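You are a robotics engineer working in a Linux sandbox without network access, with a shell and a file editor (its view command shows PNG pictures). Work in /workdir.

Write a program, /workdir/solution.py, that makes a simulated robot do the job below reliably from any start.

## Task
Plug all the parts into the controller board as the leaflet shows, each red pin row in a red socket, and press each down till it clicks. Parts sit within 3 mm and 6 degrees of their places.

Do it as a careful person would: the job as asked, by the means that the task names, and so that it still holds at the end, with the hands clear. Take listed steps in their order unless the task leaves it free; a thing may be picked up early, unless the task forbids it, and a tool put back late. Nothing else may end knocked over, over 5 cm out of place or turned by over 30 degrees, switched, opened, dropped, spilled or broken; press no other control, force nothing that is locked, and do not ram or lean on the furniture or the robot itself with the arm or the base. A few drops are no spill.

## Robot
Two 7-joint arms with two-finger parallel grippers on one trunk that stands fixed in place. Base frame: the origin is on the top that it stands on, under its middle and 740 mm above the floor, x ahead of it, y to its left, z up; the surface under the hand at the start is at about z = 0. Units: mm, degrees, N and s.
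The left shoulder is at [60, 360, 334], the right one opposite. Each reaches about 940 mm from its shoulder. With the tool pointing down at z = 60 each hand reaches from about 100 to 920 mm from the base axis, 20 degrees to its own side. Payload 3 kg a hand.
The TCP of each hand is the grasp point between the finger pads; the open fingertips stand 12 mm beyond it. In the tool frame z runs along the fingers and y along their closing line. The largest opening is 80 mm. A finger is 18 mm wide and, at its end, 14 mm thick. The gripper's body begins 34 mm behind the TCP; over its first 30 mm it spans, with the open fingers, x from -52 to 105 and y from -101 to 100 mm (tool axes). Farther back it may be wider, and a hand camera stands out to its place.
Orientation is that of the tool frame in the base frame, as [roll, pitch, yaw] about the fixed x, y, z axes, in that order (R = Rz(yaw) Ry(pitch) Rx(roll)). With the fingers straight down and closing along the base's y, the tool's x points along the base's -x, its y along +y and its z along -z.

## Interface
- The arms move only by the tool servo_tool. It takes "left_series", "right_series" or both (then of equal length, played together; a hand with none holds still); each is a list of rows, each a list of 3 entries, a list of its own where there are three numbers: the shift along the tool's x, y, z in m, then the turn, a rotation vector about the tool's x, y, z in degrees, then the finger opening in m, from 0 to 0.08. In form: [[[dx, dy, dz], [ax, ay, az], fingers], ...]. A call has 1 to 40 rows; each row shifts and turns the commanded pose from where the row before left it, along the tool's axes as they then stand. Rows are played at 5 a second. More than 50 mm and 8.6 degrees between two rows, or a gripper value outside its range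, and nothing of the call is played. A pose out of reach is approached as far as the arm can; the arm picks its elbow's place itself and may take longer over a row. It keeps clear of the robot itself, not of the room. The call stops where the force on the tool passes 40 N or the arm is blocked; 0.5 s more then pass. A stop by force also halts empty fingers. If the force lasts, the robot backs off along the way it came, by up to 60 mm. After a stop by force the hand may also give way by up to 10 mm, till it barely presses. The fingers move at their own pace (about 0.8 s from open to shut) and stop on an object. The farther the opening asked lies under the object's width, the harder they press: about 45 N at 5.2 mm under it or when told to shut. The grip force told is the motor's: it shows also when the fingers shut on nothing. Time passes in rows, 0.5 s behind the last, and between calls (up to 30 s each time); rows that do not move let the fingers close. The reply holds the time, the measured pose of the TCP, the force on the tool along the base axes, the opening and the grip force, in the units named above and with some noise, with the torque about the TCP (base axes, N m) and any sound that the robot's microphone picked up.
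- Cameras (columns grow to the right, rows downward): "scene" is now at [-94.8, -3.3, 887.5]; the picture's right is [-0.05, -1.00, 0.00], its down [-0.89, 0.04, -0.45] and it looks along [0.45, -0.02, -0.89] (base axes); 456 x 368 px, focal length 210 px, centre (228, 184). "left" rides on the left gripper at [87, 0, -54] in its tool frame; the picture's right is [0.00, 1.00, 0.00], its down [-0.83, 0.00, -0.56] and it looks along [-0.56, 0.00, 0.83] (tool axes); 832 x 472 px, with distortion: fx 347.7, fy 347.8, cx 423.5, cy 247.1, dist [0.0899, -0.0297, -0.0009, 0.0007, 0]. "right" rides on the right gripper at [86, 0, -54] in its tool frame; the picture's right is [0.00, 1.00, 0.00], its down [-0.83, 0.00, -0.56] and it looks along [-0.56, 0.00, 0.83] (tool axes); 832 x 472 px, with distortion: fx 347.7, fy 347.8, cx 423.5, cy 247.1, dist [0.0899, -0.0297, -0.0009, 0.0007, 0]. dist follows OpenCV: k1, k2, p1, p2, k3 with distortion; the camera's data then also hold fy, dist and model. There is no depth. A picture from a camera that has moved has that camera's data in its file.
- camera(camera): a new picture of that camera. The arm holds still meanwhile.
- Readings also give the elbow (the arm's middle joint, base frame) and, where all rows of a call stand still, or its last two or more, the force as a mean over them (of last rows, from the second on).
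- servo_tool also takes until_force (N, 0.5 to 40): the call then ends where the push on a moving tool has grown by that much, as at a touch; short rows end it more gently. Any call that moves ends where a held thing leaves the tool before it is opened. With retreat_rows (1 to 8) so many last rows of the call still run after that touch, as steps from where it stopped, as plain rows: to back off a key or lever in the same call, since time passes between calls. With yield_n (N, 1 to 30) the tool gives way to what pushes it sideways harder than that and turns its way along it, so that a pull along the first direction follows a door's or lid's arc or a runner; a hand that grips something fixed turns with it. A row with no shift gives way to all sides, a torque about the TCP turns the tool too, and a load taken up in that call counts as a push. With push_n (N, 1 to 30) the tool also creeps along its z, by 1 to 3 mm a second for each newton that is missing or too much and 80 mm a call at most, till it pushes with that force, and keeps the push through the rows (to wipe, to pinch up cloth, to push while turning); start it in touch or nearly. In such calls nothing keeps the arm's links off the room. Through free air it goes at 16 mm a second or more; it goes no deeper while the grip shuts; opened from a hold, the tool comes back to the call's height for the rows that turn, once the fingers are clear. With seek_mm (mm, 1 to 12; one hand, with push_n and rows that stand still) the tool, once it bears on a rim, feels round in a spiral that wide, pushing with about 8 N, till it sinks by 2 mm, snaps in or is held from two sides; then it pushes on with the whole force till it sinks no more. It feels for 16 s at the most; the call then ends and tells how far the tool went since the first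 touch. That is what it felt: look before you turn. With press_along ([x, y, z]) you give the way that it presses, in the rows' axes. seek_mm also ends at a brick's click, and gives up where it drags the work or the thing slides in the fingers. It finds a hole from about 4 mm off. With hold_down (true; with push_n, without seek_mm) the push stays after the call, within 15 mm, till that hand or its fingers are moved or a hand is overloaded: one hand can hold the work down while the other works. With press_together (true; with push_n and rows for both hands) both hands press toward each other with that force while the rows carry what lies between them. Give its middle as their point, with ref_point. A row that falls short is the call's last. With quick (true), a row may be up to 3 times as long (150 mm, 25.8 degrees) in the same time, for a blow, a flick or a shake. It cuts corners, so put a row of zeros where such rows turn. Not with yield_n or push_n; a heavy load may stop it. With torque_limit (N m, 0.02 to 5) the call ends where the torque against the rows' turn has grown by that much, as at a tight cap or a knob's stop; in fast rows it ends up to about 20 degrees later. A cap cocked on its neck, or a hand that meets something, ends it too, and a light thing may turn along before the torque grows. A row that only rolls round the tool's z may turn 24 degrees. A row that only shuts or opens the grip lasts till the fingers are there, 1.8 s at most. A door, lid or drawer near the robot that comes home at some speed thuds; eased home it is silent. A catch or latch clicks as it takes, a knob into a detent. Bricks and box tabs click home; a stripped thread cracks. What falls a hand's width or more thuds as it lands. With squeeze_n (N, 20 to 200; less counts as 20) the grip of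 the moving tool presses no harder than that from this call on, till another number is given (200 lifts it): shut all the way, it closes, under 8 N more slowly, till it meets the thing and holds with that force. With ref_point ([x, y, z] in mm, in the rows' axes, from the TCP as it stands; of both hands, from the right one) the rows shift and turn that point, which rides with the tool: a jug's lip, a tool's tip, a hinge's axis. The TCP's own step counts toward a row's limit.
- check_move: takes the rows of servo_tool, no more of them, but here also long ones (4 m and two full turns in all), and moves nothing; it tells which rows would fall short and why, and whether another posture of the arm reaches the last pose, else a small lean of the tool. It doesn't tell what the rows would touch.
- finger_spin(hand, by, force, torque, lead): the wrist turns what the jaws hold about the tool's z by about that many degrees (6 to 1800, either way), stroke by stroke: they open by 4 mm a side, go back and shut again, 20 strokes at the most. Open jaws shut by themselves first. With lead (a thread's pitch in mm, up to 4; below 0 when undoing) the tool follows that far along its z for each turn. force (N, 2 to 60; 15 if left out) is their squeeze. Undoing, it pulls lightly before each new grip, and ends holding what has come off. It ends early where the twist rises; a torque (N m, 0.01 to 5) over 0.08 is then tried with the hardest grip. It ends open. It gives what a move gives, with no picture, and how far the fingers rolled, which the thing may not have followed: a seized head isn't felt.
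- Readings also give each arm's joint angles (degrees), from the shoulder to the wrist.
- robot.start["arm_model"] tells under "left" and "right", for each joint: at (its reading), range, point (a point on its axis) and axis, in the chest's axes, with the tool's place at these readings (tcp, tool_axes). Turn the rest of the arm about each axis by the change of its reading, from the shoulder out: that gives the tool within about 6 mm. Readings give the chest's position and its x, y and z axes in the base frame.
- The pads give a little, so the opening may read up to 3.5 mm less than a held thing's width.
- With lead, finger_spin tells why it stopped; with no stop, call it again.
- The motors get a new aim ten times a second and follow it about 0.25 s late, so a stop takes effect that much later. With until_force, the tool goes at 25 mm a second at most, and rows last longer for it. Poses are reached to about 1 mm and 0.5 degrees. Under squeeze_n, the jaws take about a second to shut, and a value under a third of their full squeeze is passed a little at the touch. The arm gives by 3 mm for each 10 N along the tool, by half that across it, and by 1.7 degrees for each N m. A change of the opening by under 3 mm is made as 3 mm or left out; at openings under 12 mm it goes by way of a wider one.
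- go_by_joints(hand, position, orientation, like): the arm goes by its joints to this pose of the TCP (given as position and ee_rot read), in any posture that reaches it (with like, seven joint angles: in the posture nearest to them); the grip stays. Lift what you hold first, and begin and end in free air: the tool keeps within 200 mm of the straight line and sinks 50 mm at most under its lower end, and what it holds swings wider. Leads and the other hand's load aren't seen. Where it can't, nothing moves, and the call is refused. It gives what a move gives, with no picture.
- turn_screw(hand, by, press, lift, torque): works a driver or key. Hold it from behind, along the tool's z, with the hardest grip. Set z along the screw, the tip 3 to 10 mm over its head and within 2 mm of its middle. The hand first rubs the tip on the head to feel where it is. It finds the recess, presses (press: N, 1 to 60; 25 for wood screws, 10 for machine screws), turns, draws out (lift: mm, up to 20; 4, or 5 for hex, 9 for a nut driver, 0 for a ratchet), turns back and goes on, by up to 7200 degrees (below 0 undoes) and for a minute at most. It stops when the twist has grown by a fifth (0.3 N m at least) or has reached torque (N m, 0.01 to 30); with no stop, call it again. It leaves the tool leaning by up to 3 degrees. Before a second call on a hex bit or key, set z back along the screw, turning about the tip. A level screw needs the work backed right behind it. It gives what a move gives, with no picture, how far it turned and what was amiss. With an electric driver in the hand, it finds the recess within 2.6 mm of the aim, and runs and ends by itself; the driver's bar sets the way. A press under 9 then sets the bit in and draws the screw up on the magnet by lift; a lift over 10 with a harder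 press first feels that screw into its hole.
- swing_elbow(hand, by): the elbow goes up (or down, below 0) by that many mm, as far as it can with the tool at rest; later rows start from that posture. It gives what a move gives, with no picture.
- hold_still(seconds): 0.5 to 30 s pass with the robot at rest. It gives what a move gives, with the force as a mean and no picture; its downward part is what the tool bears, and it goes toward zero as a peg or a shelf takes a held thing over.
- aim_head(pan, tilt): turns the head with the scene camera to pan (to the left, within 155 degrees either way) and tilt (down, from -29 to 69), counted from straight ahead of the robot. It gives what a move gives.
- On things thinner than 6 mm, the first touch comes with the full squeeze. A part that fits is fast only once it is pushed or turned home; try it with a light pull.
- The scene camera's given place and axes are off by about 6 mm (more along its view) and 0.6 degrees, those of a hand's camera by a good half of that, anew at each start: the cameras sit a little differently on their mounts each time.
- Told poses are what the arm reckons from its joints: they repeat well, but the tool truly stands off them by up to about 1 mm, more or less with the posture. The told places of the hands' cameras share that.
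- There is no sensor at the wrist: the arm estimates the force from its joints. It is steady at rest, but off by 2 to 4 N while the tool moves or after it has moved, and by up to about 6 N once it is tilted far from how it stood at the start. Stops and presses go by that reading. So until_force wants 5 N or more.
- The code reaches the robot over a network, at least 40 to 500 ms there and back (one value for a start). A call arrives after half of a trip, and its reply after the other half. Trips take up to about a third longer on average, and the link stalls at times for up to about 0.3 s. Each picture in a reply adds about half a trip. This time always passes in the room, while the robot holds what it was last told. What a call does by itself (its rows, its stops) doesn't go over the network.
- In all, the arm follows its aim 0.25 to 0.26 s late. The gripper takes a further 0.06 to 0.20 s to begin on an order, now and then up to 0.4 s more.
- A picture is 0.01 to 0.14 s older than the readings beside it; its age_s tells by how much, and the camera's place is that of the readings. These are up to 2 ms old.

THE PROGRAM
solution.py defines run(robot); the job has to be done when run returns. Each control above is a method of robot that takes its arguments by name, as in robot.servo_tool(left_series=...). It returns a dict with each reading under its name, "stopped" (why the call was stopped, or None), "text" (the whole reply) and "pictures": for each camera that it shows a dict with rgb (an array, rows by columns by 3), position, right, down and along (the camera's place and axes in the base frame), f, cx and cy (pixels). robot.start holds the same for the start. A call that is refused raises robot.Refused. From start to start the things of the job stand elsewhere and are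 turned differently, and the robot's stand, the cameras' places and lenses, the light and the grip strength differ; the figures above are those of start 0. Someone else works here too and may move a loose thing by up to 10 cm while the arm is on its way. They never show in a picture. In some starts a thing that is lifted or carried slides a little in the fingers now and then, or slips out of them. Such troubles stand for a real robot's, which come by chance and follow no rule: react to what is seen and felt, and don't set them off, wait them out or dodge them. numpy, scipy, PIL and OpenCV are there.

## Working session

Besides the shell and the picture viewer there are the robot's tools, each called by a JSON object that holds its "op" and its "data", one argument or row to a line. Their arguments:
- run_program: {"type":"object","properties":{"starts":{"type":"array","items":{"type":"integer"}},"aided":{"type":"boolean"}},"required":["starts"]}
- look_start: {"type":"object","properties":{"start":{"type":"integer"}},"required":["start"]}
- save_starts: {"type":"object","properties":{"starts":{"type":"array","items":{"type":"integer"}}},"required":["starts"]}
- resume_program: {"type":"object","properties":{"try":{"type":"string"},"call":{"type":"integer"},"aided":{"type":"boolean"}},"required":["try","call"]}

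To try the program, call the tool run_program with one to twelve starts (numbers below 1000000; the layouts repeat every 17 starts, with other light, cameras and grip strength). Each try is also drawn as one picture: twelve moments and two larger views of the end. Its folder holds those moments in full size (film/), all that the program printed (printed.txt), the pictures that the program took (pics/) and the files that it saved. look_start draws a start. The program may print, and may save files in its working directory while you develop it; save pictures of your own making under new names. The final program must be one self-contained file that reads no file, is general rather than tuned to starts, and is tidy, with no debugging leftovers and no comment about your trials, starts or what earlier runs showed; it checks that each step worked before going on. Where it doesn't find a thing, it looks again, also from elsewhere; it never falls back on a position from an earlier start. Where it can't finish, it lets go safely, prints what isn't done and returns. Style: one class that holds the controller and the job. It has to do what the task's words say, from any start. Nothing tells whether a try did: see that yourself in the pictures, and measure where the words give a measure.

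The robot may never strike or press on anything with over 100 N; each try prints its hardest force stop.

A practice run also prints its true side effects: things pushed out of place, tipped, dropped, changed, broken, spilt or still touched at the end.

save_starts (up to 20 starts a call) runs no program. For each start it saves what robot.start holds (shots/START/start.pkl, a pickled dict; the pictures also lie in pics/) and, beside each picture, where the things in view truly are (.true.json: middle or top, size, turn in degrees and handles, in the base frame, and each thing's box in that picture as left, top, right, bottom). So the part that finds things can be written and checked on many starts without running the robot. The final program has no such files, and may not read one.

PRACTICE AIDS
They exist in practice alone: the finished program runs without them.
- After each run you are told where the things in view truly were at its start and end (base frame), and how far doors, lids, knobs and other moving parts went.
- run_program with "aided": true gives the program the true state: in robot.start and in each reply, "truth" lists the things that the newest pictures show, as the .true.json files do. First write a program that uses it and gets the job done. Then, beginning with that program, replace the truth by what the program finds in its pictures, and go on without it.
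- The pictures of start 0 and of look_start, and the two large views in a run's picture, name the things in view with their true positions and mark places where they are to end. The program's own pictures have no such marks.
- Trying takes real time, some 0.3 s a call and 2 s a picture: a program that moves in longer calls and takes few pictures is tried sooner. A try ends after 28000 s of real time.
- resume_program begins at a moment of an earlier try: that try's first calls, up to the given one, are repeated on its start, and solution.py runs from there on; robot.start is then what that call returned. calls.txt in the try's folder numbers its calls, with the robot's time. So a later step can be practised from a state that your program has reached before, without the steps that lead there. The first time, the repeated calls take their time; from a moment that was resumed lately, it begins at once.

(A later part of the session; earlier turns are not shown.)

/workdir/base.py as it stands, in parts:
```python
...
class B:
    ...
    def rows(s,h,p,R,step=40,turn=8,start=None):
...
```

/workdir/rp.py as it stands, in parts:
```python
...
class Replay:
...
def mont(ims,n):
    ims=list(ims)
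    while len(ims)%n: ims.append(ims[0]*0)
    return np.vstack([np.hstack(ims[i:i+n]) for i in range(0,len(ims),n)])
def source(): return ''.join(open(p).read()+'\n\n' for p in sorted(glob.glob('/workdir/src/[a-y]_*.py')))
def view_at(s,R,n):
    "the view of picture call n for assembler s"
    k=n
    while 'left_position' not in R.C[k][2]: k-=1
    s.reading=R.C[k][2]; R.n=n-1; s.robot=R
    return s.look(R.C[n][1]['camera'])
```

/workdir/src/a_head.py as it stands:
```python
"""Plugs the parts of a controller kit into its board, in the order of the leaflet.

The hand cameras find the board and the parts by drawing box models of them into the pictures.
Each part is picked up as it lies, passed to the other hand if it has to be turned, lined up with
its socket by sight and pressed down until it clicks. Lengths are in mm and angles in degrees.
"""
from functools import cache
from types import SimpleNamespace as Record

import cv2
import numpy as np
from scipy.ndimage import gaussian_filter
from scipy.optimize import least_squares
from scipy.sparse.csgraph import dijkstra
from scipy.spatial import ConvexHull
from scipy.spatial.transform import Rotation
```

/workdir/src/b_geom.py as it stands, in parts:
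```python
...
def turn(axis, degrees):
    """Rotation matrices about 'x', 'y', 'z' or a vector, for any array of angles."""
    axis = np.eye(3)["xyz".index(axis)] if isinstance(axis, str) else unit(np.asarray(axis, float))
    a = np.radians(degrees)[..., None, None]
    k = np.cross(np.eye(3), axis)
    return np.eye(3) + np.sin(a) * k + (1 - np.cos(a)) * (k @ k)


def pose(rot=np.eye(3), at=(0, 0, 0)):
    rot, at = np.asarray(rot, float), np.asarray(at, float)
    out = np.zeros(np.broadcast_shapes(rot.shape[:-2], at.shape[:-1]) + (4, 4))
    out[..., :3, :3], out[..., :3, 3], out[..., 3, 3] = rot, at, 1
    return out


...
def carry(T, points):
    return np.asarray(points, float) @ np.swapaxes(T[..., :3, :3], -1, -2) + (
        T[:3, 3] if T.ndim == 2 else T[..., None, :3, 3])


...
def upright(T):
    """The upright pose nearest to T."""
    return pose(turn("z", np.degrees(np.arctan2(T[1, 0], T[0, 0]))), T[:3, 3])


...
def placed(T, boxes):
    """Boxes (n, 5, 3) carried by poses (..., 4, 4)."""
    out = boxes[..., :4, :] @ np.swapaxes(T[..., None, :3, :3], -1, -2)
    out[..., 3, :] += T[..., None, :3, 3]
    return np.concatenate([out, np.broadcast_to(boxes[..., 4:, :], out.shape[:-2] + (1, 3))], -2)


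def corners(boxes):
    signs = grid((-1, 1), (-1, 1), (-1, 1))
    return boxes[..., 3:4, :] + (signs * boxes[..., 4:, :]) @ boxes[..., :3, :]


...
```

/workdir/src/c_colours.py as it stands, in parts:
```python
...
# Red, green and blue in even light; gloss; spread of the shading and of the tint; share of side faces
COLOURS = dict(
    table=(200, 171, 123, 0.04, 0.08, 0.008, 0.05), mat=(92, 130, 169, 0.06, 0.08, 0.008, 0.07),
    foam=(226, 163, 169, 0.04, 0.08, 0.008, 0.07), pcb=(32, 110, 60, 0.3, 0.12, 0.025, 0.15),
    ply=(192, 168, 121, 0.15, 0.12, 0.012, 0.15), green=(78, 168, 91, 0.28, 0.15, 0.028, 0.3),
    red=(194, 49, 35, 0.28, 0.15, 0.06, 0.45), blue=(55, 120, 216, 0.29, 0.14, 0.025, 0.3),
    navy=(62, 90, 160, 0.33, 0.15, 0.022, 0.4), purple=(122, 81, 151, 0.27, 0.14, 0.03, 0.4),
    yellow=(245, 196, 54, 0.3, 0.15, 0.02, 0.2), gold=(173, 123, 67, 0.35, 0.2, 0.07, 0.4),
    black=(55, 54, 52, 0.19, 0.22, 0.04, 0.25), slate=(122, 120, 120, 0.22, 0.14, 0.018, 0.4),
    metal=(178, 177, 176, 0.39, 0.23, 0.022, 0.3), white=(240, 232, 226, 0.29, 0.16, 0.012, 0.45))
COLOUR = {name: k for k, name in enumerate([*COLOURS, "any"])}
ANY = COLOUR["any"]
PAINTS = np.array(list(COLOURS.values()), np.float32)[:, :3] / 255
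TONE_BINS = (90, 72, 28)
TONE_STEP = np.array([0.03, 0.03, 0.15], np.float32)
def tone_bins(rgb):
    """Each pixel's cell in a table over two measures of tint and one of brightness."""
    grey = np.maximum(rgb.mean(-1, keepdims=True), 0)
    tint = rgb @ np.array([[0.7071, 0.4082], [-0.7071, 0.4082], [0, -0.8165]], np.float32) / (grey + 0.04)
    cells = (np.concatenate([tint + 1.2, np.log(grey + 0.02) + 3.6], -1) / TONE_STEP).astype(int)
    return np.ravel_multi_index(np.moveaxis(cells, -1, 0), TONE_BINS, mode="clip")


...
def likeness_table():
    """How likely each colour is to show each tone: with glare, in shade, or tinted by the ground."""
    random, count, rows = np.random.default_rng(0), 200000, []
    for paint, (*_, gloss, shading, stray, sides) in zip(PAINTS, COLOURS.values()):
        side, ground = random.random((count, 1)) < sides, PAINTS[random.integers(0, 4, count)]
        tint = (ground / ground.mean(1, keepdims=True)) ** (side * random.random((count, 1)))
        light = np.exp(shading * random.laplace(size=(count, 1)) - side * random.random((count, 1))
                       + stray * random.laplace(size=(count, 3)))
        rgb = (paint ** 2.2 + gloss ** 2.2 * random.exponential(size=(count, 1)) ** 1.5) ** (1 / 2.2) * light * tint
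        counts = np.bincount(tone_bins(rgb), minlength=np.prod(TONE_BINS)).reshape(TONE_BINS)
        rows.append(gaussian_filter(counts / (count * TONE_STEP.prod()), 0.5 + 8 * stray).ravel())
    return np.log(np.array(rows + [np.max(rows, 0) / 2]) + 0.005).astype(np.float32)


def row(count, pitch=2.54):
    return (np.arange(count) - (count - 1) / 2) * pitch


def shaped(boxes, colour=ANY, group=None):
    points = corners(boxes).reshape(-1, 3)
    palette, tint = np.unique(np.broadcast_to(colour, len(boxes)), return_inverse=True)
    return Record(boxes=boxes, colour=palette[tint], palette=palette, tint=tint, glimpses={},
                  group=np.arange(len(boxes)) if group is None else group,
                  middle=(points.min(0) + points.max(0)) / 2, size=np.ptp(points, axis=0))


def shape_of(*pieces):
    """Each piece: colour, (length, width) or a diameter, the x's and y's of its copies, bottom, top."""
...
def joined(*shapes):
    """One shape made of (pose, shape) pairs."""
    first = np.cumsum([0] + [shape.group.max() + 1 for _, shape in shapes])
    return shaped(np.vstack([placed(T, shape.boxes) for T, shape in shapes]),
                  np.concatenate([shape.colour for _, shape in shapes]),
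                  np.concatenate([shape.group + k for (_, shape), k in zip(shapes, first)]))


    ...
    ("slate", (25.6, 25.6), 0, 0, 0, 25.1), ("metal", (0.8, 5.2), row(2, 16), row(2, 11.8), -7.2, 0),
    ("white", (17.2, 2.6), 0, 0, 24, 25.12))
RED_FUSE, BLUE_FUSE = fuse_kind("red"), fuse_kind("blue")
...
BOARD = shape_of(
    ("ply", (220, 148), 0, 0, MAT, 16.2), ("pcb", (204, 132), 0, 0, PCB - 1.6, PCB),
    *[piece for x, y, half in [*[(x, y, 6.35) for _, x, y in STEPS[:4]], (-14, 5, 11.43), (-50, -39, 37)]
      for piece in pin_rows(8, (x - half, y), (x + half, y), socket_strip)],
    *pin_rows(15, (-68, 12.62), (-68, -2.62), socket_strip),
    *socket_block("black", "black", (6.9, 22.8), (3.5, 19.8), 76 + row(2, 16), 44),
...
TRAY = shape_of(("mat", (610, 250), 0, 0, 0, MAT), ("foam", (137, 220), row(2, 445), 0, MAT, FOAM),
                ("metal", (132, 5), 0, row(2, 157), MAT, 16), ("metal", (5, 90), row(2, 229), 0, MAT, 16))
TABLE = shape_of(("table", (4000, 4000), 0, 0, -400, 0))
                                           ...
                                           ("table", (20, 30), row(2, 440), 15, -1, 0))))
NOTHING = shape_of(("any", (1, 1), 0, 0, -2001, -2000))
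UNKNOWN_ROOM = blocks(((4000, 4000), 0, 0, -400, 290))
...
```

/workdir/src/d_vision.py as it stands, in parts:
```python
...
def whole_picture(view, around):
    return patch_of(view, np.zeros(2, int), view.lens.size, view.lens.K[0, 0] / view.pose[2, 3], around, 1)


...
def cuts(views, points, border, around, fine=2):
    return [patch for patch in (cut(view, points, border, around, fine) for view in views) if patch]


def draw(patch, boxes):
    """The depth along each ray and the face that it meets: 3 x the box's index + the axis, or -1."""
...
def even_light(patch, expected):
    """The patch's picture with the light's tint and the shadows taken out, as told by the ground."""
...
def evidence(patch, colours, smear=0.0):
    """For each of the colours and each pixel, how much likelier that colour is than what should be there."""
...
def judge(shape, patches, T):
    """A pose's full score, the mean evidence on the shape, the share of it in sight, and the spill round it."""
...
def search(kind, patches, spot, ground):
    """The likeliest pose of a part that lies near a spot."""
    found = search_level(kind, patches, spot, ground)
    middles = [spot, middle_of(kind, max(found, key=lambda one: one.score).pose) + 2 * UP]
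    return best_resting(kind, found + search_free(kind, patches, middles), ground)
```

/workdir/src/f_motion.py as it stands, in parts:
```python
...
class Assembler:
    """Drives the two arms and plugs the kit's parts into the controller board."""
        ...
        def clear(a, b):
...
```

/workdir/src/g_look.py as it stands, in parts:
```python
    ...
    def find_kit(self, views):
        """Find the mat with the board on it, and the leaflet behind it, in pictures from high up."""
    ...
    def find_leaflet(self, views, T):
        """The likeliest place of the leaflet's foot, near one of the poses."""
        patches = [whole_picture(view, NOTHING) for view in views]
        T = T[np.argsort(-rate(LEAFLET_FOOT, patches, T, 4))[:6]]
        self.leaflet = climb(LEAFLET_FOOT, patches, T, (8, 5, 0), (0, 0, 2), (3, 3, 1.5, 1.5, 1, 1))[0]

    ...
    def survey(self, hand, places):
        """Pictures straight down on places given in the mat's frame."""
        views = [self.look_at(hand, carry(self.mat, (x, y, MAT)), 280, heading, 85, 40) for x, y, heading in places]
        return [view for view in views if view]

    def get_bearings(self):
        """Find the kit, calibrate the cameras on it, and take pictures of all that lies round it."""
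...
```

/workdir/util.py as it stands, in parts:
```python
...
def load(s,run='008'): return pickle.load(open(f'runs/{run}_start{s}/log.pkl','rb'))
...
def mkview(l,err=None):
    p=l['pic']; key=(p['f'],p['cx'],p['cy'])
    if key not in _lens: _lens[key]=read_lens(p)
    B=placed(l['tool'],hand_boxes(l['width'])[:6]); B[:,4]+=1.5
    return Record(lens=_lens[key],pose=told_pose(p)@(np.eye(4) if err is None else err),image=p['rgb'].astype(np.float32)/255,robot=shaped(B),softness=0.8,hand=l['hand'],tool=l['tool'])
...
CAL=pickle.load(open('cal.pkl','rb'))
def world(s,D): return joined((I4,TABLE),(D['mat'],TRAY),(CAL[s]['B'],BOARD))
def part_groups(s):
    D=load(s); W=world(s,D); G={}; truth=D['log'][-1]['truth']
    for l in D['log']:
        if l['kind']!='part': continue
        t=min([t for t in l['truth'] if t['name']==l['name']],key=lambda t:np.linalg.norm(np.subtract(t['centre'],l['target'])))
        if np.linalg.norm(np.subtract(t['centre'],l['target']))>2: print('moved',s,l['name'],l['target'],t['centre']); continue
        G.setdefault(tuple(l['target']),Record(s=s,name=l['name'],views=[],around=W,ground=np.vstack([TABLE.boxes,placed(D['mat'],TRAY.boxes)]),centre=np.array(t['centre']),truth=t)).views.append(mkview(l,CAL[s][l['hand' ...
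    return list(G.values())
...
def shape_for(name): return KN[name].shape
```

```bash
cd /workdir && export OMP_NUM_THREADS=1 OPENBLAS_NUM_THREADS=1 && cat col.py col2.py; cat > t5.py <<'E'
from util import *
for S in (1,8):
    D=load(S); W=world(S,D)
    for l in [l for l in D['log'] if l['kind']!='part'][:4]:
        v=mkview(l,CAL[S][l['hand']]); p=whole_picture(v,W); out=[]
        for c in ('table','mat','foam','pcb'):
            m=cv2.erode((p.expected==COLOUR[c]).astype(np.uint8),np.ones((5,5)))>0
            g=np.median(np.log((p.image[m]+.02)/(PAINTS[COLOUR[c]]+.02)),0) if m.sum()>50 else np.zeros(3)
            out.append('%5.2f %5.2f %5.2f'%(g.mean(),g[0]-g[1],g[2]-g[1]))
        print(S,v.hand[0],int(v.pose[2,3]),' | '.join(out))
E
python3 t5.py
```

```text
from fp import *
import collections
A=collections.defaultdict(list); names=list(COLOUR)
def take(p,S,T,tag):
    ev=even_light(p); B=placed(T,S.boxes); d,f=draw(p,B); f=np.where(d<p.hidden-.3,f,-1)[::2,::2]
    col=np.where(f>=0,S.colour[f//3],-1); up=np.abs(B[f//3,f%3,2])
    if tag!='world':
        dist=cv2.distanceTransform((f<0).astype(np.uint8),cv2.DIST_L2,3); ex=p.expected[::2,::2]
        for k in range(3):
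            m=(cv2.erode((ex==k).astype(np.uint8),np.ones((7,7),np.uint8))>0)&(dist>3)&(dist<3+5*p.scale)
            if m.sum()>50: x=ev[m]; A[names[k],'near','up'].append(x[np.random.randint(len(x),size=200)])
    for k in np.unique(col[col>=0]):
        m=cv2.erode((col==k).astype(np.uint8),np.ones((2,2) if names[k]=='gold' else (3,3),np.uint8))>0
        for nm,mm in (('up',m&(up>.7)),('side',m&(up<=.7))):
            if mm.sum()>5: x=ev[mm]; A[names[k],tag,nm].append(x[np.random.randint(len(x),size=60)])
for g in G:
    S=shape_for(g.name)
    for p in cuts(g.views,corners(placed(g.T,S.boxes)),12,g.around): take(p,S,g.T,MAKE[g.name][0])
for s in CAL:
    D=load(s); W=world(s,D)
    for l in D['log']:
        if l['kind']=='part': continue
        v=mkview(l,CAL[s][l['hand']]); p=cut(v,corners(placed(D['mat'],KIT.boxes)),30,W); 
        take_=p.hidden.copy(); ev=even_light(p); d,f=draw(p,W.boxes); p.hidden=np.where(p.expected==ANY,0,1e9); take(p,W,I4,'world')
pickle.dump(dict(A),open('col.pkl','wb'))
from fit import *
from scipy.optimize import minimize
from scipy.ndimage import gaussian_filter
A=pickle.load(open('col.pkl','rb'))
LOW,STEP,BINS=np.array([-1.2,-1.2,-3.6],np.float32),np.array([.03,.03,.15],np.float32),(90,72,28)
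def tone_bins(rgb): return np.ravel_multi_index(np.moveaxis(((tones(rgb)-LOW)/STEP).astype(int),-1,0),BINS,mode='clip')
def likelihood(paint,gloss,shading,stray,sides,count=20000):
    random=np.random.default_rng(0); side=random.random((count,1))<sides
    ground=GROUND[random.integers(0,4,count)]
    tint=(ground/ground.mean(1,keepdims=True))**(side*random.random((count,1)))*np.exp(stray*random.laplace(size=(count,3)))
    light=np.exp(shading*random.laplace(size=(count,1))-side*random.random((count,1)))
    rgb=(paint**2.2+gloss**2.2*random.exponential(size=(count,1))**1.5)**(1/2.2)*light*tint
    H=np.bincount(tone_bins(rgb),minlength=np.prod(BINS)).reshape(BINS).astype(np.float32)
    return np.log(gaussian_filter(H,0.5+8*stray,truncate=3).ravel()/(count*STEP.prod())+.005)
GROUND=np.array([(200,171,123),(93,131,170),(226,163,169),(42,111,64)])/255
def one(name):
    ks=[k for k in A if k[0]==name]; X=[np.vstack(A[k]) for k in ks]
    w=[min(len(A[k]),10)*(0.5 if k[2]=='side' else 1)*(0.08 if k[2]=='side' and name in('foam','ply','mat','table') else 1)*(.4 if k[1]=='world' and name not in('ply','pcb') else 1) for k in ks]; B=[tone_bins(x) for x in X]
    up=np.vstack([x for x,k in zip(X,ks) if k[2]=='up']); m=np.median(up,0)
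    f=lambda z:(lambda L:-np.average([L[b].mean() for b in B],weights=w))(likelihood(np.exp(z[:3]),*np.exp(z[3:6]),1/(1+np.exp(-z[6])),8000))
    z0=np.r_[np.log(m*.95),np.log([.12,.15,.03]),-1]; z=z0
    for r in range(2): o=minimize(f,z,method='Nelder-Mead',options=dict(maxfev=350,initial_simplex=np.vstack([z,z+np.diag([.1,.1,.1,.5,.5,.5,1])]))); z=o.x
    return f"{name}=({', '.join(str(int(round(v))) for v in np.exp(z[:3])*255)}, {np.exp(z[3]):.2f}, {np.exp(z[4]):.2f}, {np.exp(z[5]):.3f}, {1/(1+np.exp(-z[6])):.2f})  {-o.fun:.2f}"
with mp.Pool(2) as p: print('\n'.join(p.map(one,list(COLOURS),1)))
1 l 299 -0.09 -0.03  0.06 | -0.01  0.03 -0.03 |  0.02 -0.08 -0.01 | -0.02 -0.01  0.07
1 l 299 -0.10 -0.03  0.07 | -0.19  0.02 -0.02 | -0.14 -0.06 -0.01 | -0.15  0.20  0.12
1 l 247 -0.20 -0.03  0.06 | -0.25  0.02 -0.02 | -0.13 -0.06 -0.02 | -0.15  0.40  0.18
1 l 214 -0.12 -0.04  0.05 | -0.19  0.02 -0.02 | -0.17 -0.06 -0.01 | -0.13  0.22  0.11
8 l 298  0.09 -0.03  0.09 |  0.17  0.04 -0.00 |  0.16 -0.09  0.02 |  0.14  0.03  0.11
8 l 297  0.18 -0.02  0.11 |  0.06  0.04  0.01 |  0.13 -0.07  0.01 |  0.02  0.16  0.14
8 l 245  0.08 -0.03  0.10 |  0.03  0.05  0.00 |  0.09 -0.06  0.01 |  0.12  0.46  0.22
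8 l 211  0.07 -0.03  0.12 |  0.01  0.04  0.00 | -0.09 -0.05  0.02 |  0.06  0.28  0.16
```

```bash
cd /workdir && export OMP_NUM_THREADS=1 OPENBLAS_NUM_THREADS=1 && sed -i 's/table=(200, 171, 123,/table=(191, 171, 135,/; s/mat=(92, 130, 169,/mat=(93, 130, 169,/; s/foam=(226, 163, 169,/foam=(208, 163, 172,/' src/c_colours.py && cat > col.py <<'E'
from util import *
import collections
cv2.setNumThreads(1)
A=collections.defaultdict(list); names=list(COLOUR); SEED={(r[0],r[1]):r[3] for r in pickle.load(open('t3.pkl','rb'))}
def take(p,S,T,tag):
    ev=even_light(p,p.expected[::p.fine,::p.fine]); B=placed(T,S.boxes); d,f=draw(p,B); f=np.where(d<p.hidden-.3 if tag!='world' else p.expected!=ANY,f,-1)[::p.fine,::p.fine]
    col=np.where(f>=0,S.colour[f//3],-1); up=np.abs(B[f//3,f%3,2])
    if tag!='world':
        dist=cv2.distanceTransform((f<0).astype(np.uint8),cv2.DIST_L2,3); ex=p.expected[::2,::2]
        for k in range(3):
            m=(cv2.erode((ex==k).astype(np.uint8),np.ones((7,7),np.uint8))>0)&(dist>3)&(dist<3+5*p.scale)
            if m.sum()>50: x=ev[m]; A[names[k],'near','up'].append(x[np.random.randint(len(x),size=200)])
    for k in np.unique(col[col>=0]):
        if k==ANY or (tag=='world' and k==0): continue
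        m=cv2.erode((col==k).astype(np.uint8),np.ones((2,2) if names[k]=='gold' else (3,3),np.uint8))>0
        for nm,mm in (('up',m&(up>.7)),('side',m&(up<=.7))):
            if mm.sum()>5: x=ev[mm]; A[names[k],tag,nm].append(x[np.random.randint(len(x),size=60)])
for s in CAL:
    D=load(s); W=world(s,D)
    for l in D['log']:
        if l['kind']=='part': continue
        v=mkview(l,CAL[s][l['hand']]); take(whole_picture(v,W),W,I4,'world')
    for i,g in enumerate(part_groups(s)):
        S=shape_for(g.name); T=SEED[s,i]
        if 'relay' in g.name and T[2,2]<-.9: T=pose(upright(T)[:3,:3],[*T[:2,3],19])
        for p in cuts(g.views,corners(placed(T,S.boxes)),12,g.around): take(p,S,T,g.name[-6:])
pickle.dump(dict(A),open('col.pkl','wb'))
for k in sorted(A): x=np.vstack(A[k]); print(k,len(A[k]),np.round(np.median(x,0)*255),end='; ')
E
python3 col.py; cat > col2.py <<'E'
from util import *
import multiprocessing as mp
from scipy.optimize import minimize
A=pickle.load(open('col.pkl','rb'))
def likelihood(paint,gloss,shading,stray,sides,count=20000):
    random=np.random.default_rng(0); side=random.random((count,1))<sides
    ground=PAINTS[random.integers(0,4,count)]
    tint=(ground/ground.mean(1,keepdims=True))**(side*random.random((count,1)))*np.exp(stray*random.laplace(size=(count,3)))
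    light=np.exp(shading*random.laplace(size=(count,1))-side*random.random((count,1)))
    rgb=(paint**2.2+gloss**2.2*random.exponential(size=(count,1))**1.5)**(1/2.2)*light*tint
    H=np.bincount(tone_bins(rgb),minlength=np.prod(TONE_BINS)).reshape(TONE_BINS).astype(np.float32)
    return np.log(gaussian_filter(H,0.5+8*stray,truncate=3).ravel()/(count*TONE_STEP.prod())+.005)
def one(name):
    ks=[k for k in A if k[0]==name]; X=[np.vstack(A[k]) for k in ks]
    w=[min(len(A[k]),10)*(0.5 if k[2]=='side' else 1)*(0.08 if k[2]=='side' and name in('foam','ply','mat','table') else 1)*(.4 if k[1]=='world' and name not in('ply','pcb') else 1) for k in ks]; B=[tone_bins(x) for x in X]
    f=lambda z:(lambda L:-np.average([L[b].mean() for b in B],weights=w))(likelihood(np.exp(z[:3]),*np.exp(z[3:6]),1/(1+np.exp(-z[6])),8000))
    c=np.array(COLOURS[name],float); z=z0=np.r_[np.log(c[:3]/255),np.log(c[3:6]),np.log(c[6]/(1-c[6]))]
    for r in range(2): o=minimize(f,z,method='Nelder-Mead',options=dict(maxfev=300,initial_simplex=np.vstack([z,z+np.diag([.06,.06,.06,.4,.4,.4,.7])]))); z=o.x
    return f"{name}=({', '.join(str(int(round(v))) for v in np.exp(z[:3])*255)}, {np.exp(z[3]):.2f}, {np.exp(z[4]):.2f}, {np.exp(z[5]):.3f}, {1/(1+np.exp(-z[6])):.2f})  {-f(z0):.2f} -> {-o.fun:.2f}   was {COLOURS[name]}"
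with mp.Pool(2) as p: print('\n'+'\n'.join(p.map(one,list(COLOURS),1)))
E
python3 col2.py
```

```text
moved 9 stepper driver [191.0, 461.0, 9.0] [151.0, 508.0, 9.0]
('black', 'driver', 'side') 11 [50. 43. 40.]; ('black', 'driver', 'up') 16 [70. 69. 72.]; ('black', 'l plug', 'side') 4 [59. 55. 46.]; ('black', 'l plug', 'up') 15 [77. 95. 83.]; ('black', 'module', 'side') 6 [47. 52. 48.]; ('black', 'module', 'up') 13 [71. 75. 80.]; ('black', 'reader', 'side') 1 [86. 77. 50.]; ('black', 'reader', 'up') 4 [85. 84. 78.]; ('black', 'world', 'side') 76 [11. 20. 14.]; ('black', 'world', 'up') 73 [39. 40. 41.]; ('blue', 'e fuse', 'side') 6 [ 63.  83. 141.]; ('blue', 'e fuse', 'up') 6 [ 62. 130. 241.]; ('blue', 'module', 'up') 9 [ 68. 128. 235.]; ('blue', 'world', 'side') 66 [10. 42. 63.]; ('blue', 'world', 'up') 65 [ 61. 102. 166.]; ('foam', 'near', 'up') 51 [209. 163. 172.]; ('foam', 'world', 'side') 49 [96. 84. 96.]; ('foam', 'world', 'up') 80 [209. 164. 173.]; ('gold', 'driver', 'side') 11 [137. 109.  67.]; ('gold', 'driver', 'up') 22 [173. 147. 110.]; ('gold', 'module', 'up') 9 [179. 118. 111.]; ('gold', 'reader', 'up') 3 [207. 159.  78.]; ('green', 'l plug', 'side') 19 [ 73. 126.  77.]; ('green', 'l plug', 'up') 23 [ 90. 188. 117.]; ('green', 'world', 'side') 67 [13. 55. 25.]; ('green', 'world', 'up') 67 [ 69. 137.  88.]; ('mat', 'near', 'up') 44 [ 93. 130. 170.]; ('mat', 'world', 'up') 80 [ 93. 131. 170.]; ('metal', ' relay', 'side') 2 [189. 194. 195.]; ('metal', ' relay', 'up') 4 [197. 207. 214.]; ('metal', 'd fuse', 'up') 11 [192. 201. 209.]; ('metal', 'driver', 'side') 20 [127. 120. 122.]; ('metal', 'driver', 'up') 20 [215. 219. 221.]; ('metal', 'e fuse', 'up') 4 [177. 187. 198.]; ('metal', 'l plug', 'side') 3 [122. 130.  95.]; ('metal', 'l plug', 'up') 9 [139. 144. 134.];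 ('metal', 'module', 'side') 4 [104. 110. 133.]; ('metal', 'module', 'up') 4 [215. 228. 241.]; ('metal', 'reader', 'side') 1 [167. 161. 134.]; ('metal', 'reader', 'up') 4 [192. 200. 204.]; ('metal', 'world', 'side') 80 [73. 83. 89.]; ('metal', 'world', 'up') 80 [169. 179. 187.]; ('navy', 'module', 'side') 1 [ 86.  90. 132.]; ('navy', 'module', 'up') 4 [ 77.  98. 162.]; ('pcb', 'module', 'side') 3 [ 72. 110.  80.]; ('pcb', 'module', 'up') 9 [ 66. 130.  88.]; ('pcb', 'world', 'up') 80 [38. 98. 64.]; ('ply', 'world', 'side') 42 [75. 75. 63.]; ('ply', 'world', 'up') 80 [177. 165. 127.]; ('purple', 'driver', 'side') 16 [77. 56. 86.]; ('purple', 'driver', 'up') 19 [126.  93. 167.]; ('red', 'd fuse', 'side') 11 [122.  44.  46.]; ('red', 'd fuse', 'up') 11 [228.  57.  49.]; ('red', 'driver', 'side') 11 [102.  36.  39.]; ('red', 'driver', 'up') 16 [127.  55.  58.]; ('red', 'module', 'up') 12 [167.  80.  65.]; ('red', 'reader', 'up') 4 [200.  89.  59.]; ('red', 'world', 'side') 73 [53. 20. 10.]; ('red', 'world', 'up') 73 [139.  58.  52.]; ('slate', ' relay', 'side') 8 [109. 103. 103.]; ('slate', ' relay', 'up') 8 [128. 132. 136.]; ('table', 'near', 'up') 54 [188. 167. 132.]; ('white', ' relay', 'side') 1 [174. 164. 141.]; ('white', ' relay', 'up') 4 [110. 114. 120.]; ('white', 'u knob', 'side') 4 [188. 160. 160.]; ('white', 'u knob', 'up') 4 [249. 247. 247.]; ('yellow', 'reader', 'side') 1 [186. 159.  77.]; ('yellow', 'reader', 'up') 4 [228. 195.  71.]; 
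table=(186, 164, 131, 0.07, 0.04, 0.000, 0.01)  6.08 -> 6.37   was (191, 171, 135, 0.04, 0.08, 0.008, 0.05)
mat=(92, 129, 168, 0.06, 0.03, 0.001, 0.04)  4.78 -> 5.19   was (93, 130, 169, 0.06, 0.08, 0.008, 0.07)
foam=(207, 162, 171, 0.08, 0.05, 0.000, 0.05)  5.68 -> 5.93   was (208, 163, 172, 0.04, 0.08, 0.008, 0.07)
pcb=(26, 102, 60, 0.23, 0.11, 0.022, 0.06)  1.51 -> 2.24   was (32, 110, 60, 0.3, 0.12, 0.025, 0.15)
ply=(178, 165, 125, 0.17, 0.06, 0.005, 0.12)  2.33 -> 4.74   was (192, 168, 121, 0.15, 0.12, 0.012, 0.15)
green=(75, 169, 100, 0.24, 0.15, 0.017, 0.33)  1.03 -> 1.78   was (78, 168, 91, 0.28, 0.15, 0.028, 0.3)
red=(196, 47, 35, 0.29, 0.06, 0.083, 0.58)  0.26 -> 0.36   was (194, 49, 35, 0.28, 0.15, 0.06, 0.45)
blue=(54, 125, 236, 0.26, 0.04, 0.009, 0.34)  1.62 -> 1.94   was (55, 120, 216, 0.29, 0.14, 0.025, 0.3)
navy=(59, 96, 171, 0.34, 0.08, 0.014, 0.37)  2.07 -> 2.38   was (62, 90, 160, 0.33, 0.15, 0.022, 0.4)
purple=(118, 82, 162, 0.29, 0.07, 0.022, 0.36)  1.22 -> 1.80   was (122, 81, 151, 0.27, 0.14, 0.03, 0.4)
yellow=(222, 189, 53, 0.27, 0.10, 0.007, 0.03)  2.02 -> 3.29   was (245, 196, 54, 0.3, 0.15, 0.02, 0.2)
gold=(177, 127, 73, 0.44, 0.06, 0.115, 0.33)  -0.39 -> -0.13   was (173, 123, 67, 0.35, 0.2, 0.07, 0.4)
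black=(54, 55, 55, 0.19, 0.18, 0.049, 0.23)  1.30 -> 1.49   was (55, 54, 52, 0.19, 0.22, 0.04, 0.25)
slate=(121, 125, 129, 0.26, 0.10, 0.009, 0.36)  2.59 -> 3.48   was (122, 120, 120, 0.22, 0.14, 0.018, 0.4)
metal=(169, 179, 185, 0.43, 0.24, 0.011, 0.20)  1.96 -> 2.77   was (178, 177, 176, 0.39, 0.23, 0.022, 0.3)
white=(238, 236, 233, 0.19, 0.07, 0.008, 0.68)  2.71 -> 3.11   was (240, 232, 226, 0.29, 0.16, 0.012, 0.45)
```

```bash
cd /workdir && export OMP_NUM_THREADS=1 OPENBLAS_NUM_THREADS=1 && python3 - <<'E'
p='src/c_colours.py'; s=open(p).read()
a=s.index('COLOURS = dict('); b=s.index('COLOUR = {')
s=s[:a]+'''COLOURS = dict(
    table=(190, 169, 134, 0.06, 0.08, 0.007, 0.05), mat=(92, 129, 168, 0.06, 0.08, 0.007, 0.07),
    foam=(207, 162, 171, 0.07, 0.08, 0.007, 0.07), pcb=(27, 104, 61, 0.26, 0.12, 0.024, 0.12),
    ply=(178, 165, 125, 0.17, 0.1, 0.01, 0.15), green=(75, 169, 100, 0.26, 0.15, 0.022, 0.33),
    red=(196, 47, 35, 0.29, 0.12, 0.065, 0.5), blue=(54, 124, 230, 0.28, 0.12, 0.018, 0.33),
    navy=(59, 96, 171, 0.34, 0.13, 0.018, 0.4), purple=(118, 82, 162, 0.29, 0.12, 0.025, 0.4),
    yellow=(222, 189, 53, 0.29, 0.14, 0.016, 0.2), gold=(172, 130, 73, 0.38, 0.15, 0.07, 0.35),
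    black=(54, 55, 55, 0.19, 0.2, 0.042, 0.25), slate=(121, 125, 129, 0.26, 0.13, 0.013, 0.4),
    metal=(172, 179, 185, 0.42, 0.24, 0.016, 0.25), white=(238, 236, 233, 0.25, 0.13, 0.01, 0.55))
'''+s[b:]
s=s.replace('("white", (17.2, 2.6), 0, 0, 24, 25.12)','("metal", (17.2, 2.6), 0, 0, 24, 25.12)')
open(p,'w').write(s)
E
python3 t3.py; awk '{print}' t3.log | cut -c1-110 | grep -E "relay|heater|plug|long|short" | head -30; python3 - <<'E'
import re
L=open('/workdir/t3.log').read().split('\n')
print([re.search(r' m(-?[\d.]+) ',l).group(1) for l in L])
print([l for l in L if max(abs(float(x)) for x in re.search(r'd\[(.*?)\]',l).group(1).split())>2])
E
```

```text
moved 9 stepper driver [191.0, 461.0, 9.0] [151.0, 508.0, 9.0]
0 4 heater re n2 d[ 0.4 -0.4 -0.1] tilt 90/90 yaw -173/-171 L1 sc 5514 mg 0 m2.8 sp0.00 1.0s
4 4 heater re n2 d[ 3.7 -0.   7.1] tilt 180/0 yaw -5/-90 L1 sc 3412 mg 0 m1.8 sp0.11 1.1s
9 3 heater re n2 d[7.6 1.4 4. ] tilt 90/0 yaw -91/-90 L1 sc 3530 mg 0 m1.8 sp0.08 0.9s
14 3 heater re n2 d[ 0.1 -0.1 -0.2] tilt 90/90 yaw -52/13 L1 sc 5096 mg 0 m2.5 sp0.05 1.0s
0 6 long term n2 d[-2.3  1.5 -6.5] tilt 90/90 yaw 5/-6 L1 sc 1996 mg 0 m1.7 sp0.38 1.5s
1 5 long term n2 d[ 0.4 -0.   0.7] tilt 0/0 yaw 90/-90 L1 sc 2141 mg 0 m2.1 sp0.00 1.6s
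8 5 long term n2 d[0.9 0.4 0.2] tilt 0/0 yaw -90/-90 L1 sc 2390 mg 0 m2.4 sp0.00 0.9s
9 5 long term n2 d[ 1.8  1.2 -0.4] tilt 180/180 yaw 72/-109 L1 sc 1878 mg 0 m1.9 sp0.00 0.8s
0 5 short ter n2 d[ 0.1 -0.6 -0.7] tilt 90/90 yaw 117/118 L1 sc 1676 mg 0 m2.5 sp0.00 1.0s
1 7 short ter n1 d[ 0.  -0.7 -0.5] tilt 90/90 yaw -50/-50 L1 sc 797 mg 0 m2.6 sp0.00 0.7s
4 7 short ter n2 d[ 0.2 -0.1 -0.5] tilt 90/90 yaw -97/-97 L1 sc 1503 mg 0 m2.3 sp0.00 0.5s
8 6 short ter n1 d[ 0.8 -0.2 -0.4] tilt 90/90 yaw -86/-86 L1 sc 859 mg 0 m2.2 sp0.00 0.3s
9 4 short ter n2 d[ 2.   1.6 -0.5] tilt 90/90 yaw -135/-135 L1 sc 1558 mg 0 m2.3 sp0.26 0.5s
12 3 short ter n2 d[0.8 1.1 0.1] tilt 0/0 yaw -90/-90 L1 sc 1139 mg 0 m2.2 sp0.00 0.6s
12 4 short ter n1 d[ 0.7  1.1 -0.5] tilt 90/90 yaw -154/-154 L1 sc 799 mg 0 m2.7 sp0.00 0.3s
13 3 short ter n2 d[0.5 1.1 0.6] tilt 90/90 yaw 39/39 L1 sc 1339 mg 0 m2.1 sp0.00 0.7s
14 4 short ter n2 d[ 0.2  0.  -0.4] tilt 90/90 yaw -179/-179 L1 sc 1391 mg 0 m2.1 sp0.00 0.6s
['2.6', '2.7', '2.3', '2.3', '2.3', '2.2', '2.4', '2.5', '2.2', '2.4', '2.8', '1.8', '1.8', '2.5', '1.7', '2.1', '2.4', '1.9', '1.9', '2.0', '2.0', '2.0', '2.6', '2.9', '2.7', '2.7', '2.8', '2.4', '2.5', '2.6', '2.3', '2.2', '2.3', '2.2', '2.7', '2.1', '2.1', '0.9', '1.9', '1.2', '1.8', '1.6', '1.1', '2.3', '2.3', '1.8', '0.8', '2.1', '0.6', '1.9', '2.1']
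['4 4 heater re n2 d[ 3.7 -0.   7.1] tilt 180/0 yaw -5/-90 L1 sc 3412 mg 0 m1.8 sp0.11 1.1s', '9 3 heater re n2 d[7.6 1.4 4. ] tilt 90/0 yaw -91/-90 L1 sc 3530 mg 0 m1.8 sp0.08 0.9s', '0 6 long term n2 d[-2.3  1.5 -6.5] tilt 90/90 yaw 5/-6 L1 sc 1996 mg 0 m1.7 sp0.38 1.5s', '0 2 stepper d n1 d[-0.5 -2.5  0.2] tilt 105/105 yaw 67/68 L1 sc 732 mg 219 m1.9 sp0.42 0.4s']
```

```bash
cd /workdir && export OMP_NUM_THREADS=1 OPENBLAS_NUM_THREADS=1 && cat > t4.py <<'E'
from rp import *
import multiprocessing as mp
exec(source()); np.set_printoptions(linewidth=200,suppress=True)
ls=least_squares; OUT=[]
def least_squares(f,*a,**k):
    o=ls(f,*a,**k); r=f(o.x); OUT.append(f"e{np.round(o.x[:6]*[1,1,1,57,57,57],1)} rms {np.sqrt(np.mean(r[:18]**2)):.2f} pads {np.round(r[18:21]*.3,1)}"); return o
def one(S):
    OUT.clear(); R=Replay(f'runs/011_start{S}'); s=Assembler(R); B=[]
    cal=s.calibrate
    def c(h): r=cal(h); B.append(s.board); return r
    s.calibrate=c
    try: s.get_bearings()
    except R.Done as e: return f'{S} {e}'
    q=[np.round(c[2][c[1]['hand']+'_joint angles']).astype(int).tolist() for c in R.C if c[0]=='go_by_joints']
    return f'{S} '+' '.join(f'\n  {o} B{np.round(b[:3,3],1)} {np.degrees(np.arctan2(b[1,0],b[0,0])):.2f}' for o,b in zip(OUT,B))+f'\n  mat {np.round(s.mat[:3,3],1)} {np.degrees(np.arctan2(s.mat[1,0],s.mat[0,0])):.2f} leaf {np.round(carry(s.leaflet,(0,96,0)),0)} {np.degrees(np.arctan2(s.leaflet[1,0],s.leaflet[0,0])):.1f}'+(f'\n{q}' if S==18 else '')
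with mp.Pool(2) as p: print('\n'.join(p.map(one,(18,19,20,21,22,23,25),1)))
E
python3 t4.py
```

```text
18 
  e[ 1.   1.3 -1.7  0.2 -0.1  0.2] rms 0.34 pads [-0.   0.2  0. ] B[333.6  40.7   0.3] -90.04 
  e[ 0.9  2.6 -2.8 -0.4  0.2  0. ] rms 0.37 pads [-0.2  0.  -0. ] B[332.1  40.8   0.3] -89.70
  mat [332.6  40.8   0.3] -90.09 leaf [808. 185.   0.] -92.2
[[30, -24, -5, 133, 10, 97, 24], [30, -24, -6, 133, 10, 97, 25], [-12, -42, 0, 150, 0, 72, 24], [19, 10, 22, 132, 17, 62, 30], [45, -8, 0, 159, 1, 29, -46], [33, -6, 18, 156, -38, 25, -85], [-25, 3, 36, 135, 4, 72, 9], [12, -27, 28, 164, -2, 71, -25], [-12, -42, 0, 150, 0, 72, -25], [37, 11, 14, 131, 16, 52, 40], [25, 6, 30, 138, -12, 44, -25], [54, 4, 4, 143, -38, 30, -80], [9, 6, 10, 131, 9, 72, 15], [29, -22, 18, 161, -2, 68, -15]]
19 
  e[ 1.4 -1.5  3.6  0.1  0.2  0.1] rms 0.53 pads [-0.1  0.3 -0. ] B[333.7 -58.7   0.4] -89.84 
  e[ 2.5  1.3  3.1 -0.2  0.  -0.1] rms 0.43 pads [-0.4  0.1 -0.1] B[332.1 -59.1   0.2] -89.84
  mat [333.  -58.9   0.3] -90.09 leaf [ 809. -197.    0.] -96.2
20 diverged at 22: camera vs go_by_joints
21 
  e[ 2.8 -0.  -2.   0.1  0.1 -0. ] rms 0.82 pads [-0.2 -0.2 -0. ] B[333.2 139.1   0.6] -89.85 
  e[ 3.7 -1.8  3.1 -0.2  0.  -0.3] rms 0.65 pads [-0.4  0.2 -0.1] B[333.1 138.8   1.4] -89.89
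  mat [333.1 139.    1. ] -89.91 leaf [624. 163.   0.] -88.4
22 
  e[ 1.3  1.5 -1.5  0.1 -0.3  0. ] rms 0.43 pads [-0.1  0.  -0.1] B[332.5  39.1  -0.5] -89.96 
  e[-1.8 -2.3 -2.9 -0.2  0.2  0.1] rms 0.44 pads [ 0.1 -0.1  0.1] B[334.   39.2   0.9] -89.96
  mat [333.1  39.2   0.2] -89.78 leaf [803. 194.   0.] -89.3
23 
  e[ 2.2 -3.1  6.6 -0.6  0.   0.3] rms 0.49 pads [-0.   0.2 -0. ] B[283.3  -8.7   0.9] -89.71 
  e[ 0.6 -1.6  3.  -0.1 -0.1 -0.1] rms 0.48 pads [-0.5  0.1 -0.1] B[282.1  -9.5   0.6] -89.85
  mat [282.5  -9.1   0.7] -90.08 leaf [582.  -0.   0.] -89.8
25 
  e[-0.3 -3.  -2.1  0.  -0.2  0. ] rms 0.57 pads [ 0.1 -0.2  0. ] B[332.3  -9.3   0.2] -90.13 
  e[-3.2 -1.2 -1.1  0.2 -0.  -0.1] rms 0.34 pads [0.1 0.2 0. ] B[332.1 -10.3   0.5] -90.12
  mat [332.3  -9.7   0.3] -90.01 leaf [ 793. -162.    0.] -91.2
```

```bash
cd /workdir && export OMP_NUM_THREADS=1 OPENBLAS_NUM_THREADS=1 && cat > t5.py <<'E'
from rp import *
exec(source()); np.set_printoptions(linewidth=200,suppress=True)
ims=[]
for S in (18,25):
    run=f'runs/011_start{S}'; R=Replay(run); s=Assembler(R); st=pickle.load(open(run+'/survey.pkl','rb'))['state']; s.__dict__.update(st)
    N=[k for k,c in enumerate(R.C) if c[0]=='camera']
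    for n in (N[0],N[5]):
        v=view_at(s,R,n); evidence(whole_picture(v,TABLE),[0]); p=whole_picture(v,NOTHING)
        L=evidence(p,[COLOUR[c] for c in('white','table','metal')]); print((v.image[-110:-100,400:410].mean((0,1))*255).round())
        ims+=[(p.image[::-1,::-1,::-1]*255).astype(np.uint8)[:200],((L.transpose(1,2,0)[::-1,::-1]+3)*68).astype(np.uint8)[:200]]
cv2.imwrite('pics/t.png',mont(ims,2))
E
python3 t5.py
```

```text
[142. 126.  99.]
[107.  98.  84.]
[202. 182. 145.]
[153. 149. 140.]
```

View /workdir/pics/t.png

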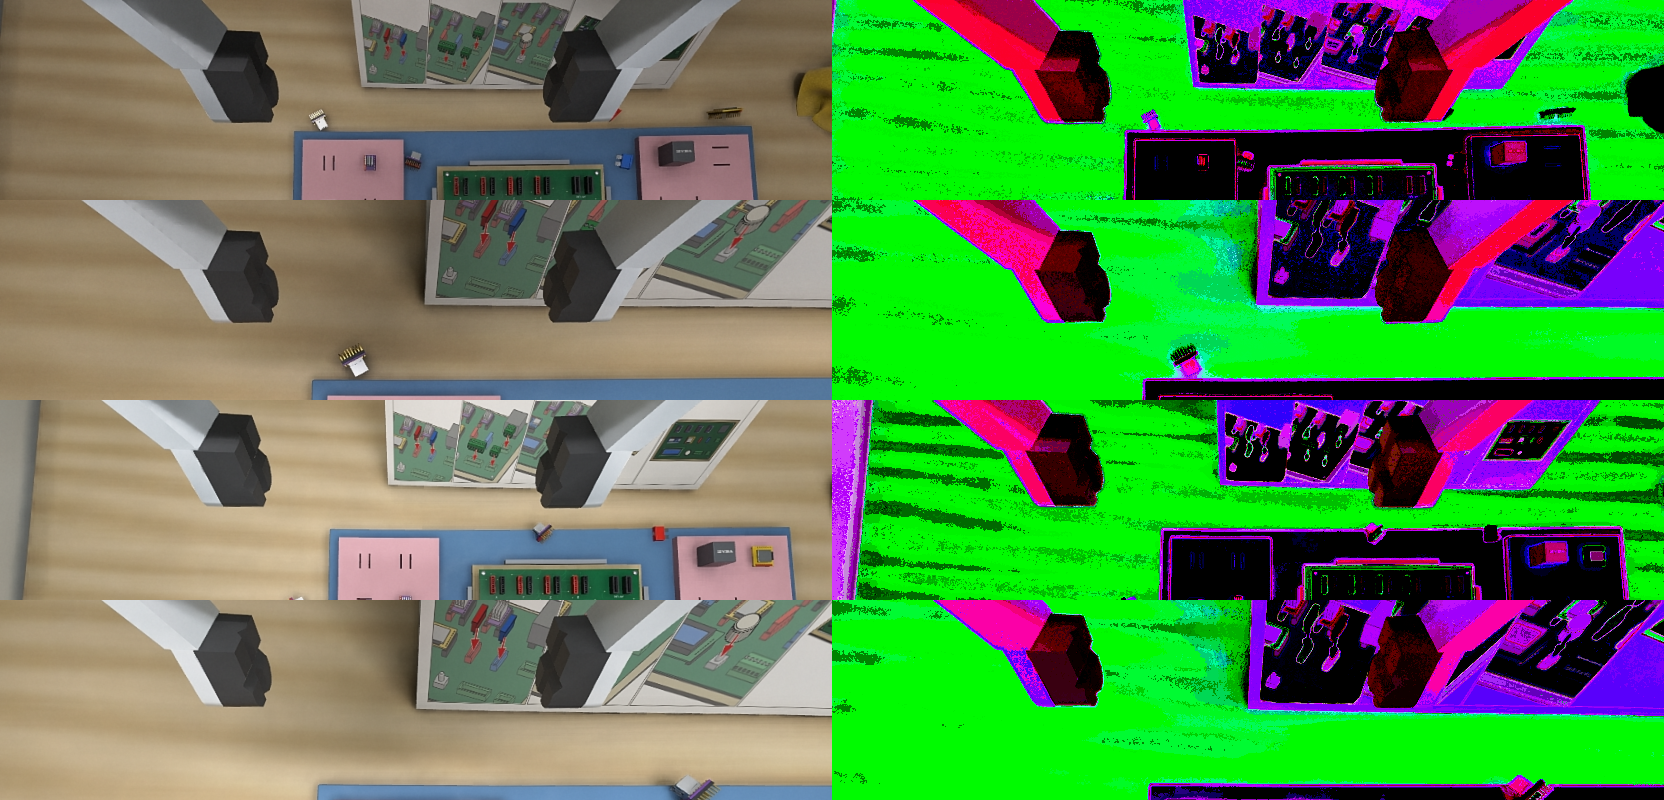

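```bash
cd /workdir && export OMP_NUM_THREADS=1 OPENBLAS_NUM_THREADS=1 && python3 - <<'E'
p='src/c_colours.py'; s=open(p).read()
s=s.replace('enumerate([*COLOURS, "any"])','enumerate([*COLOURS, "any", "foreign"])')
s=s.replace('np.array(rows + [np.max(rows, 0) / 2])','np.array(rows + [np.max(rows, 0) / 2, np.ones_like(rows[0])])')
a=s.index('LEAFLET_FOOT'); b=s.index('NOTHING =')
s=s[:a]+'''LEAFLET_FOOT = joined((pose(turn("x", -27)), shape_of(("foreign", (420, 1), 0, 0.5, 0, 40))),
                      (np.eye(4), shape_of(("table", (470, 22), 0, -11, -1, 0),
                                           ("table", (25, 18), row(2, 445), 9, -1, 0))))
'''+s[b:]
open(p,'w').write(s)
p='src/g_look.py'; s=open(p).read()
s=s.replace('patches = [whole_picture(view, NOTHING) for view in views]','patches = [whole_picture(view, joined((self.mat, TABLE), (self.mat, TRAY))) for view in views]')
open(p,'w').write(s)
E
cat > t5.py <<'E'
from rp import *
import multiprocessing as mp
exec(source()); np.set_printoptions(linewidth=200,suppress=True)
def one(S):
    R=Replay(f'runs/011_start{S}'); s=Assembler(R); V=[view_at(s,R,n) for n in (4,6)]
    ok=s.find_kit(V); L=[t for c in R.C for t in c[2].get('truth',[]) if 'leaflet' in t['name']][0]
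    shape = joined((np.eye(4), TRAY), (np.eye(4), shaped(BOARD.boxes[:2], BOARD.colour[:2])))
    return f"{S} {ok} {judge(shape,[whole_picture(v,TABLE) for v in V],s.mat).mean:.1f} {np.round(s.mat[:2,3])} {np.round(carry(s.leaflet,(0,96,0))-L['centre'])[:2]} {np.degrees(np.arctan2(s.leaflet[1,0],s.leaflet[0,0]))-L['yaw']:.1f}"
with mp.Pool(2) as p: print('\n'.join(p.map(one,range(17,26),1)))
E
python3 t5.py
```

```text
17 True 1.7 [332.  36.] [ 9. -2.] 0.4
18 True 1.8 [331.  39.] [-1. -3.] -1.8
19 True 1.9 [331. -62.] [ 4. -4.] -1.1
20 True 2.0 [331. -57.] [ 2. -1.] 0.1
21 True 2.1 [335. 135.] [ 4. 69.] -0.6
22 True 2.0 [333.  40.] [ 2. -1.] -0.2
23 True 2.0 [282. -10.] [ 4. -0.] -0.1
24 True 2.0 [329.  44.] [-1.  2.] -0.1
25 True 2.1 [335.  -7.] [4. 1.] -0.7
```

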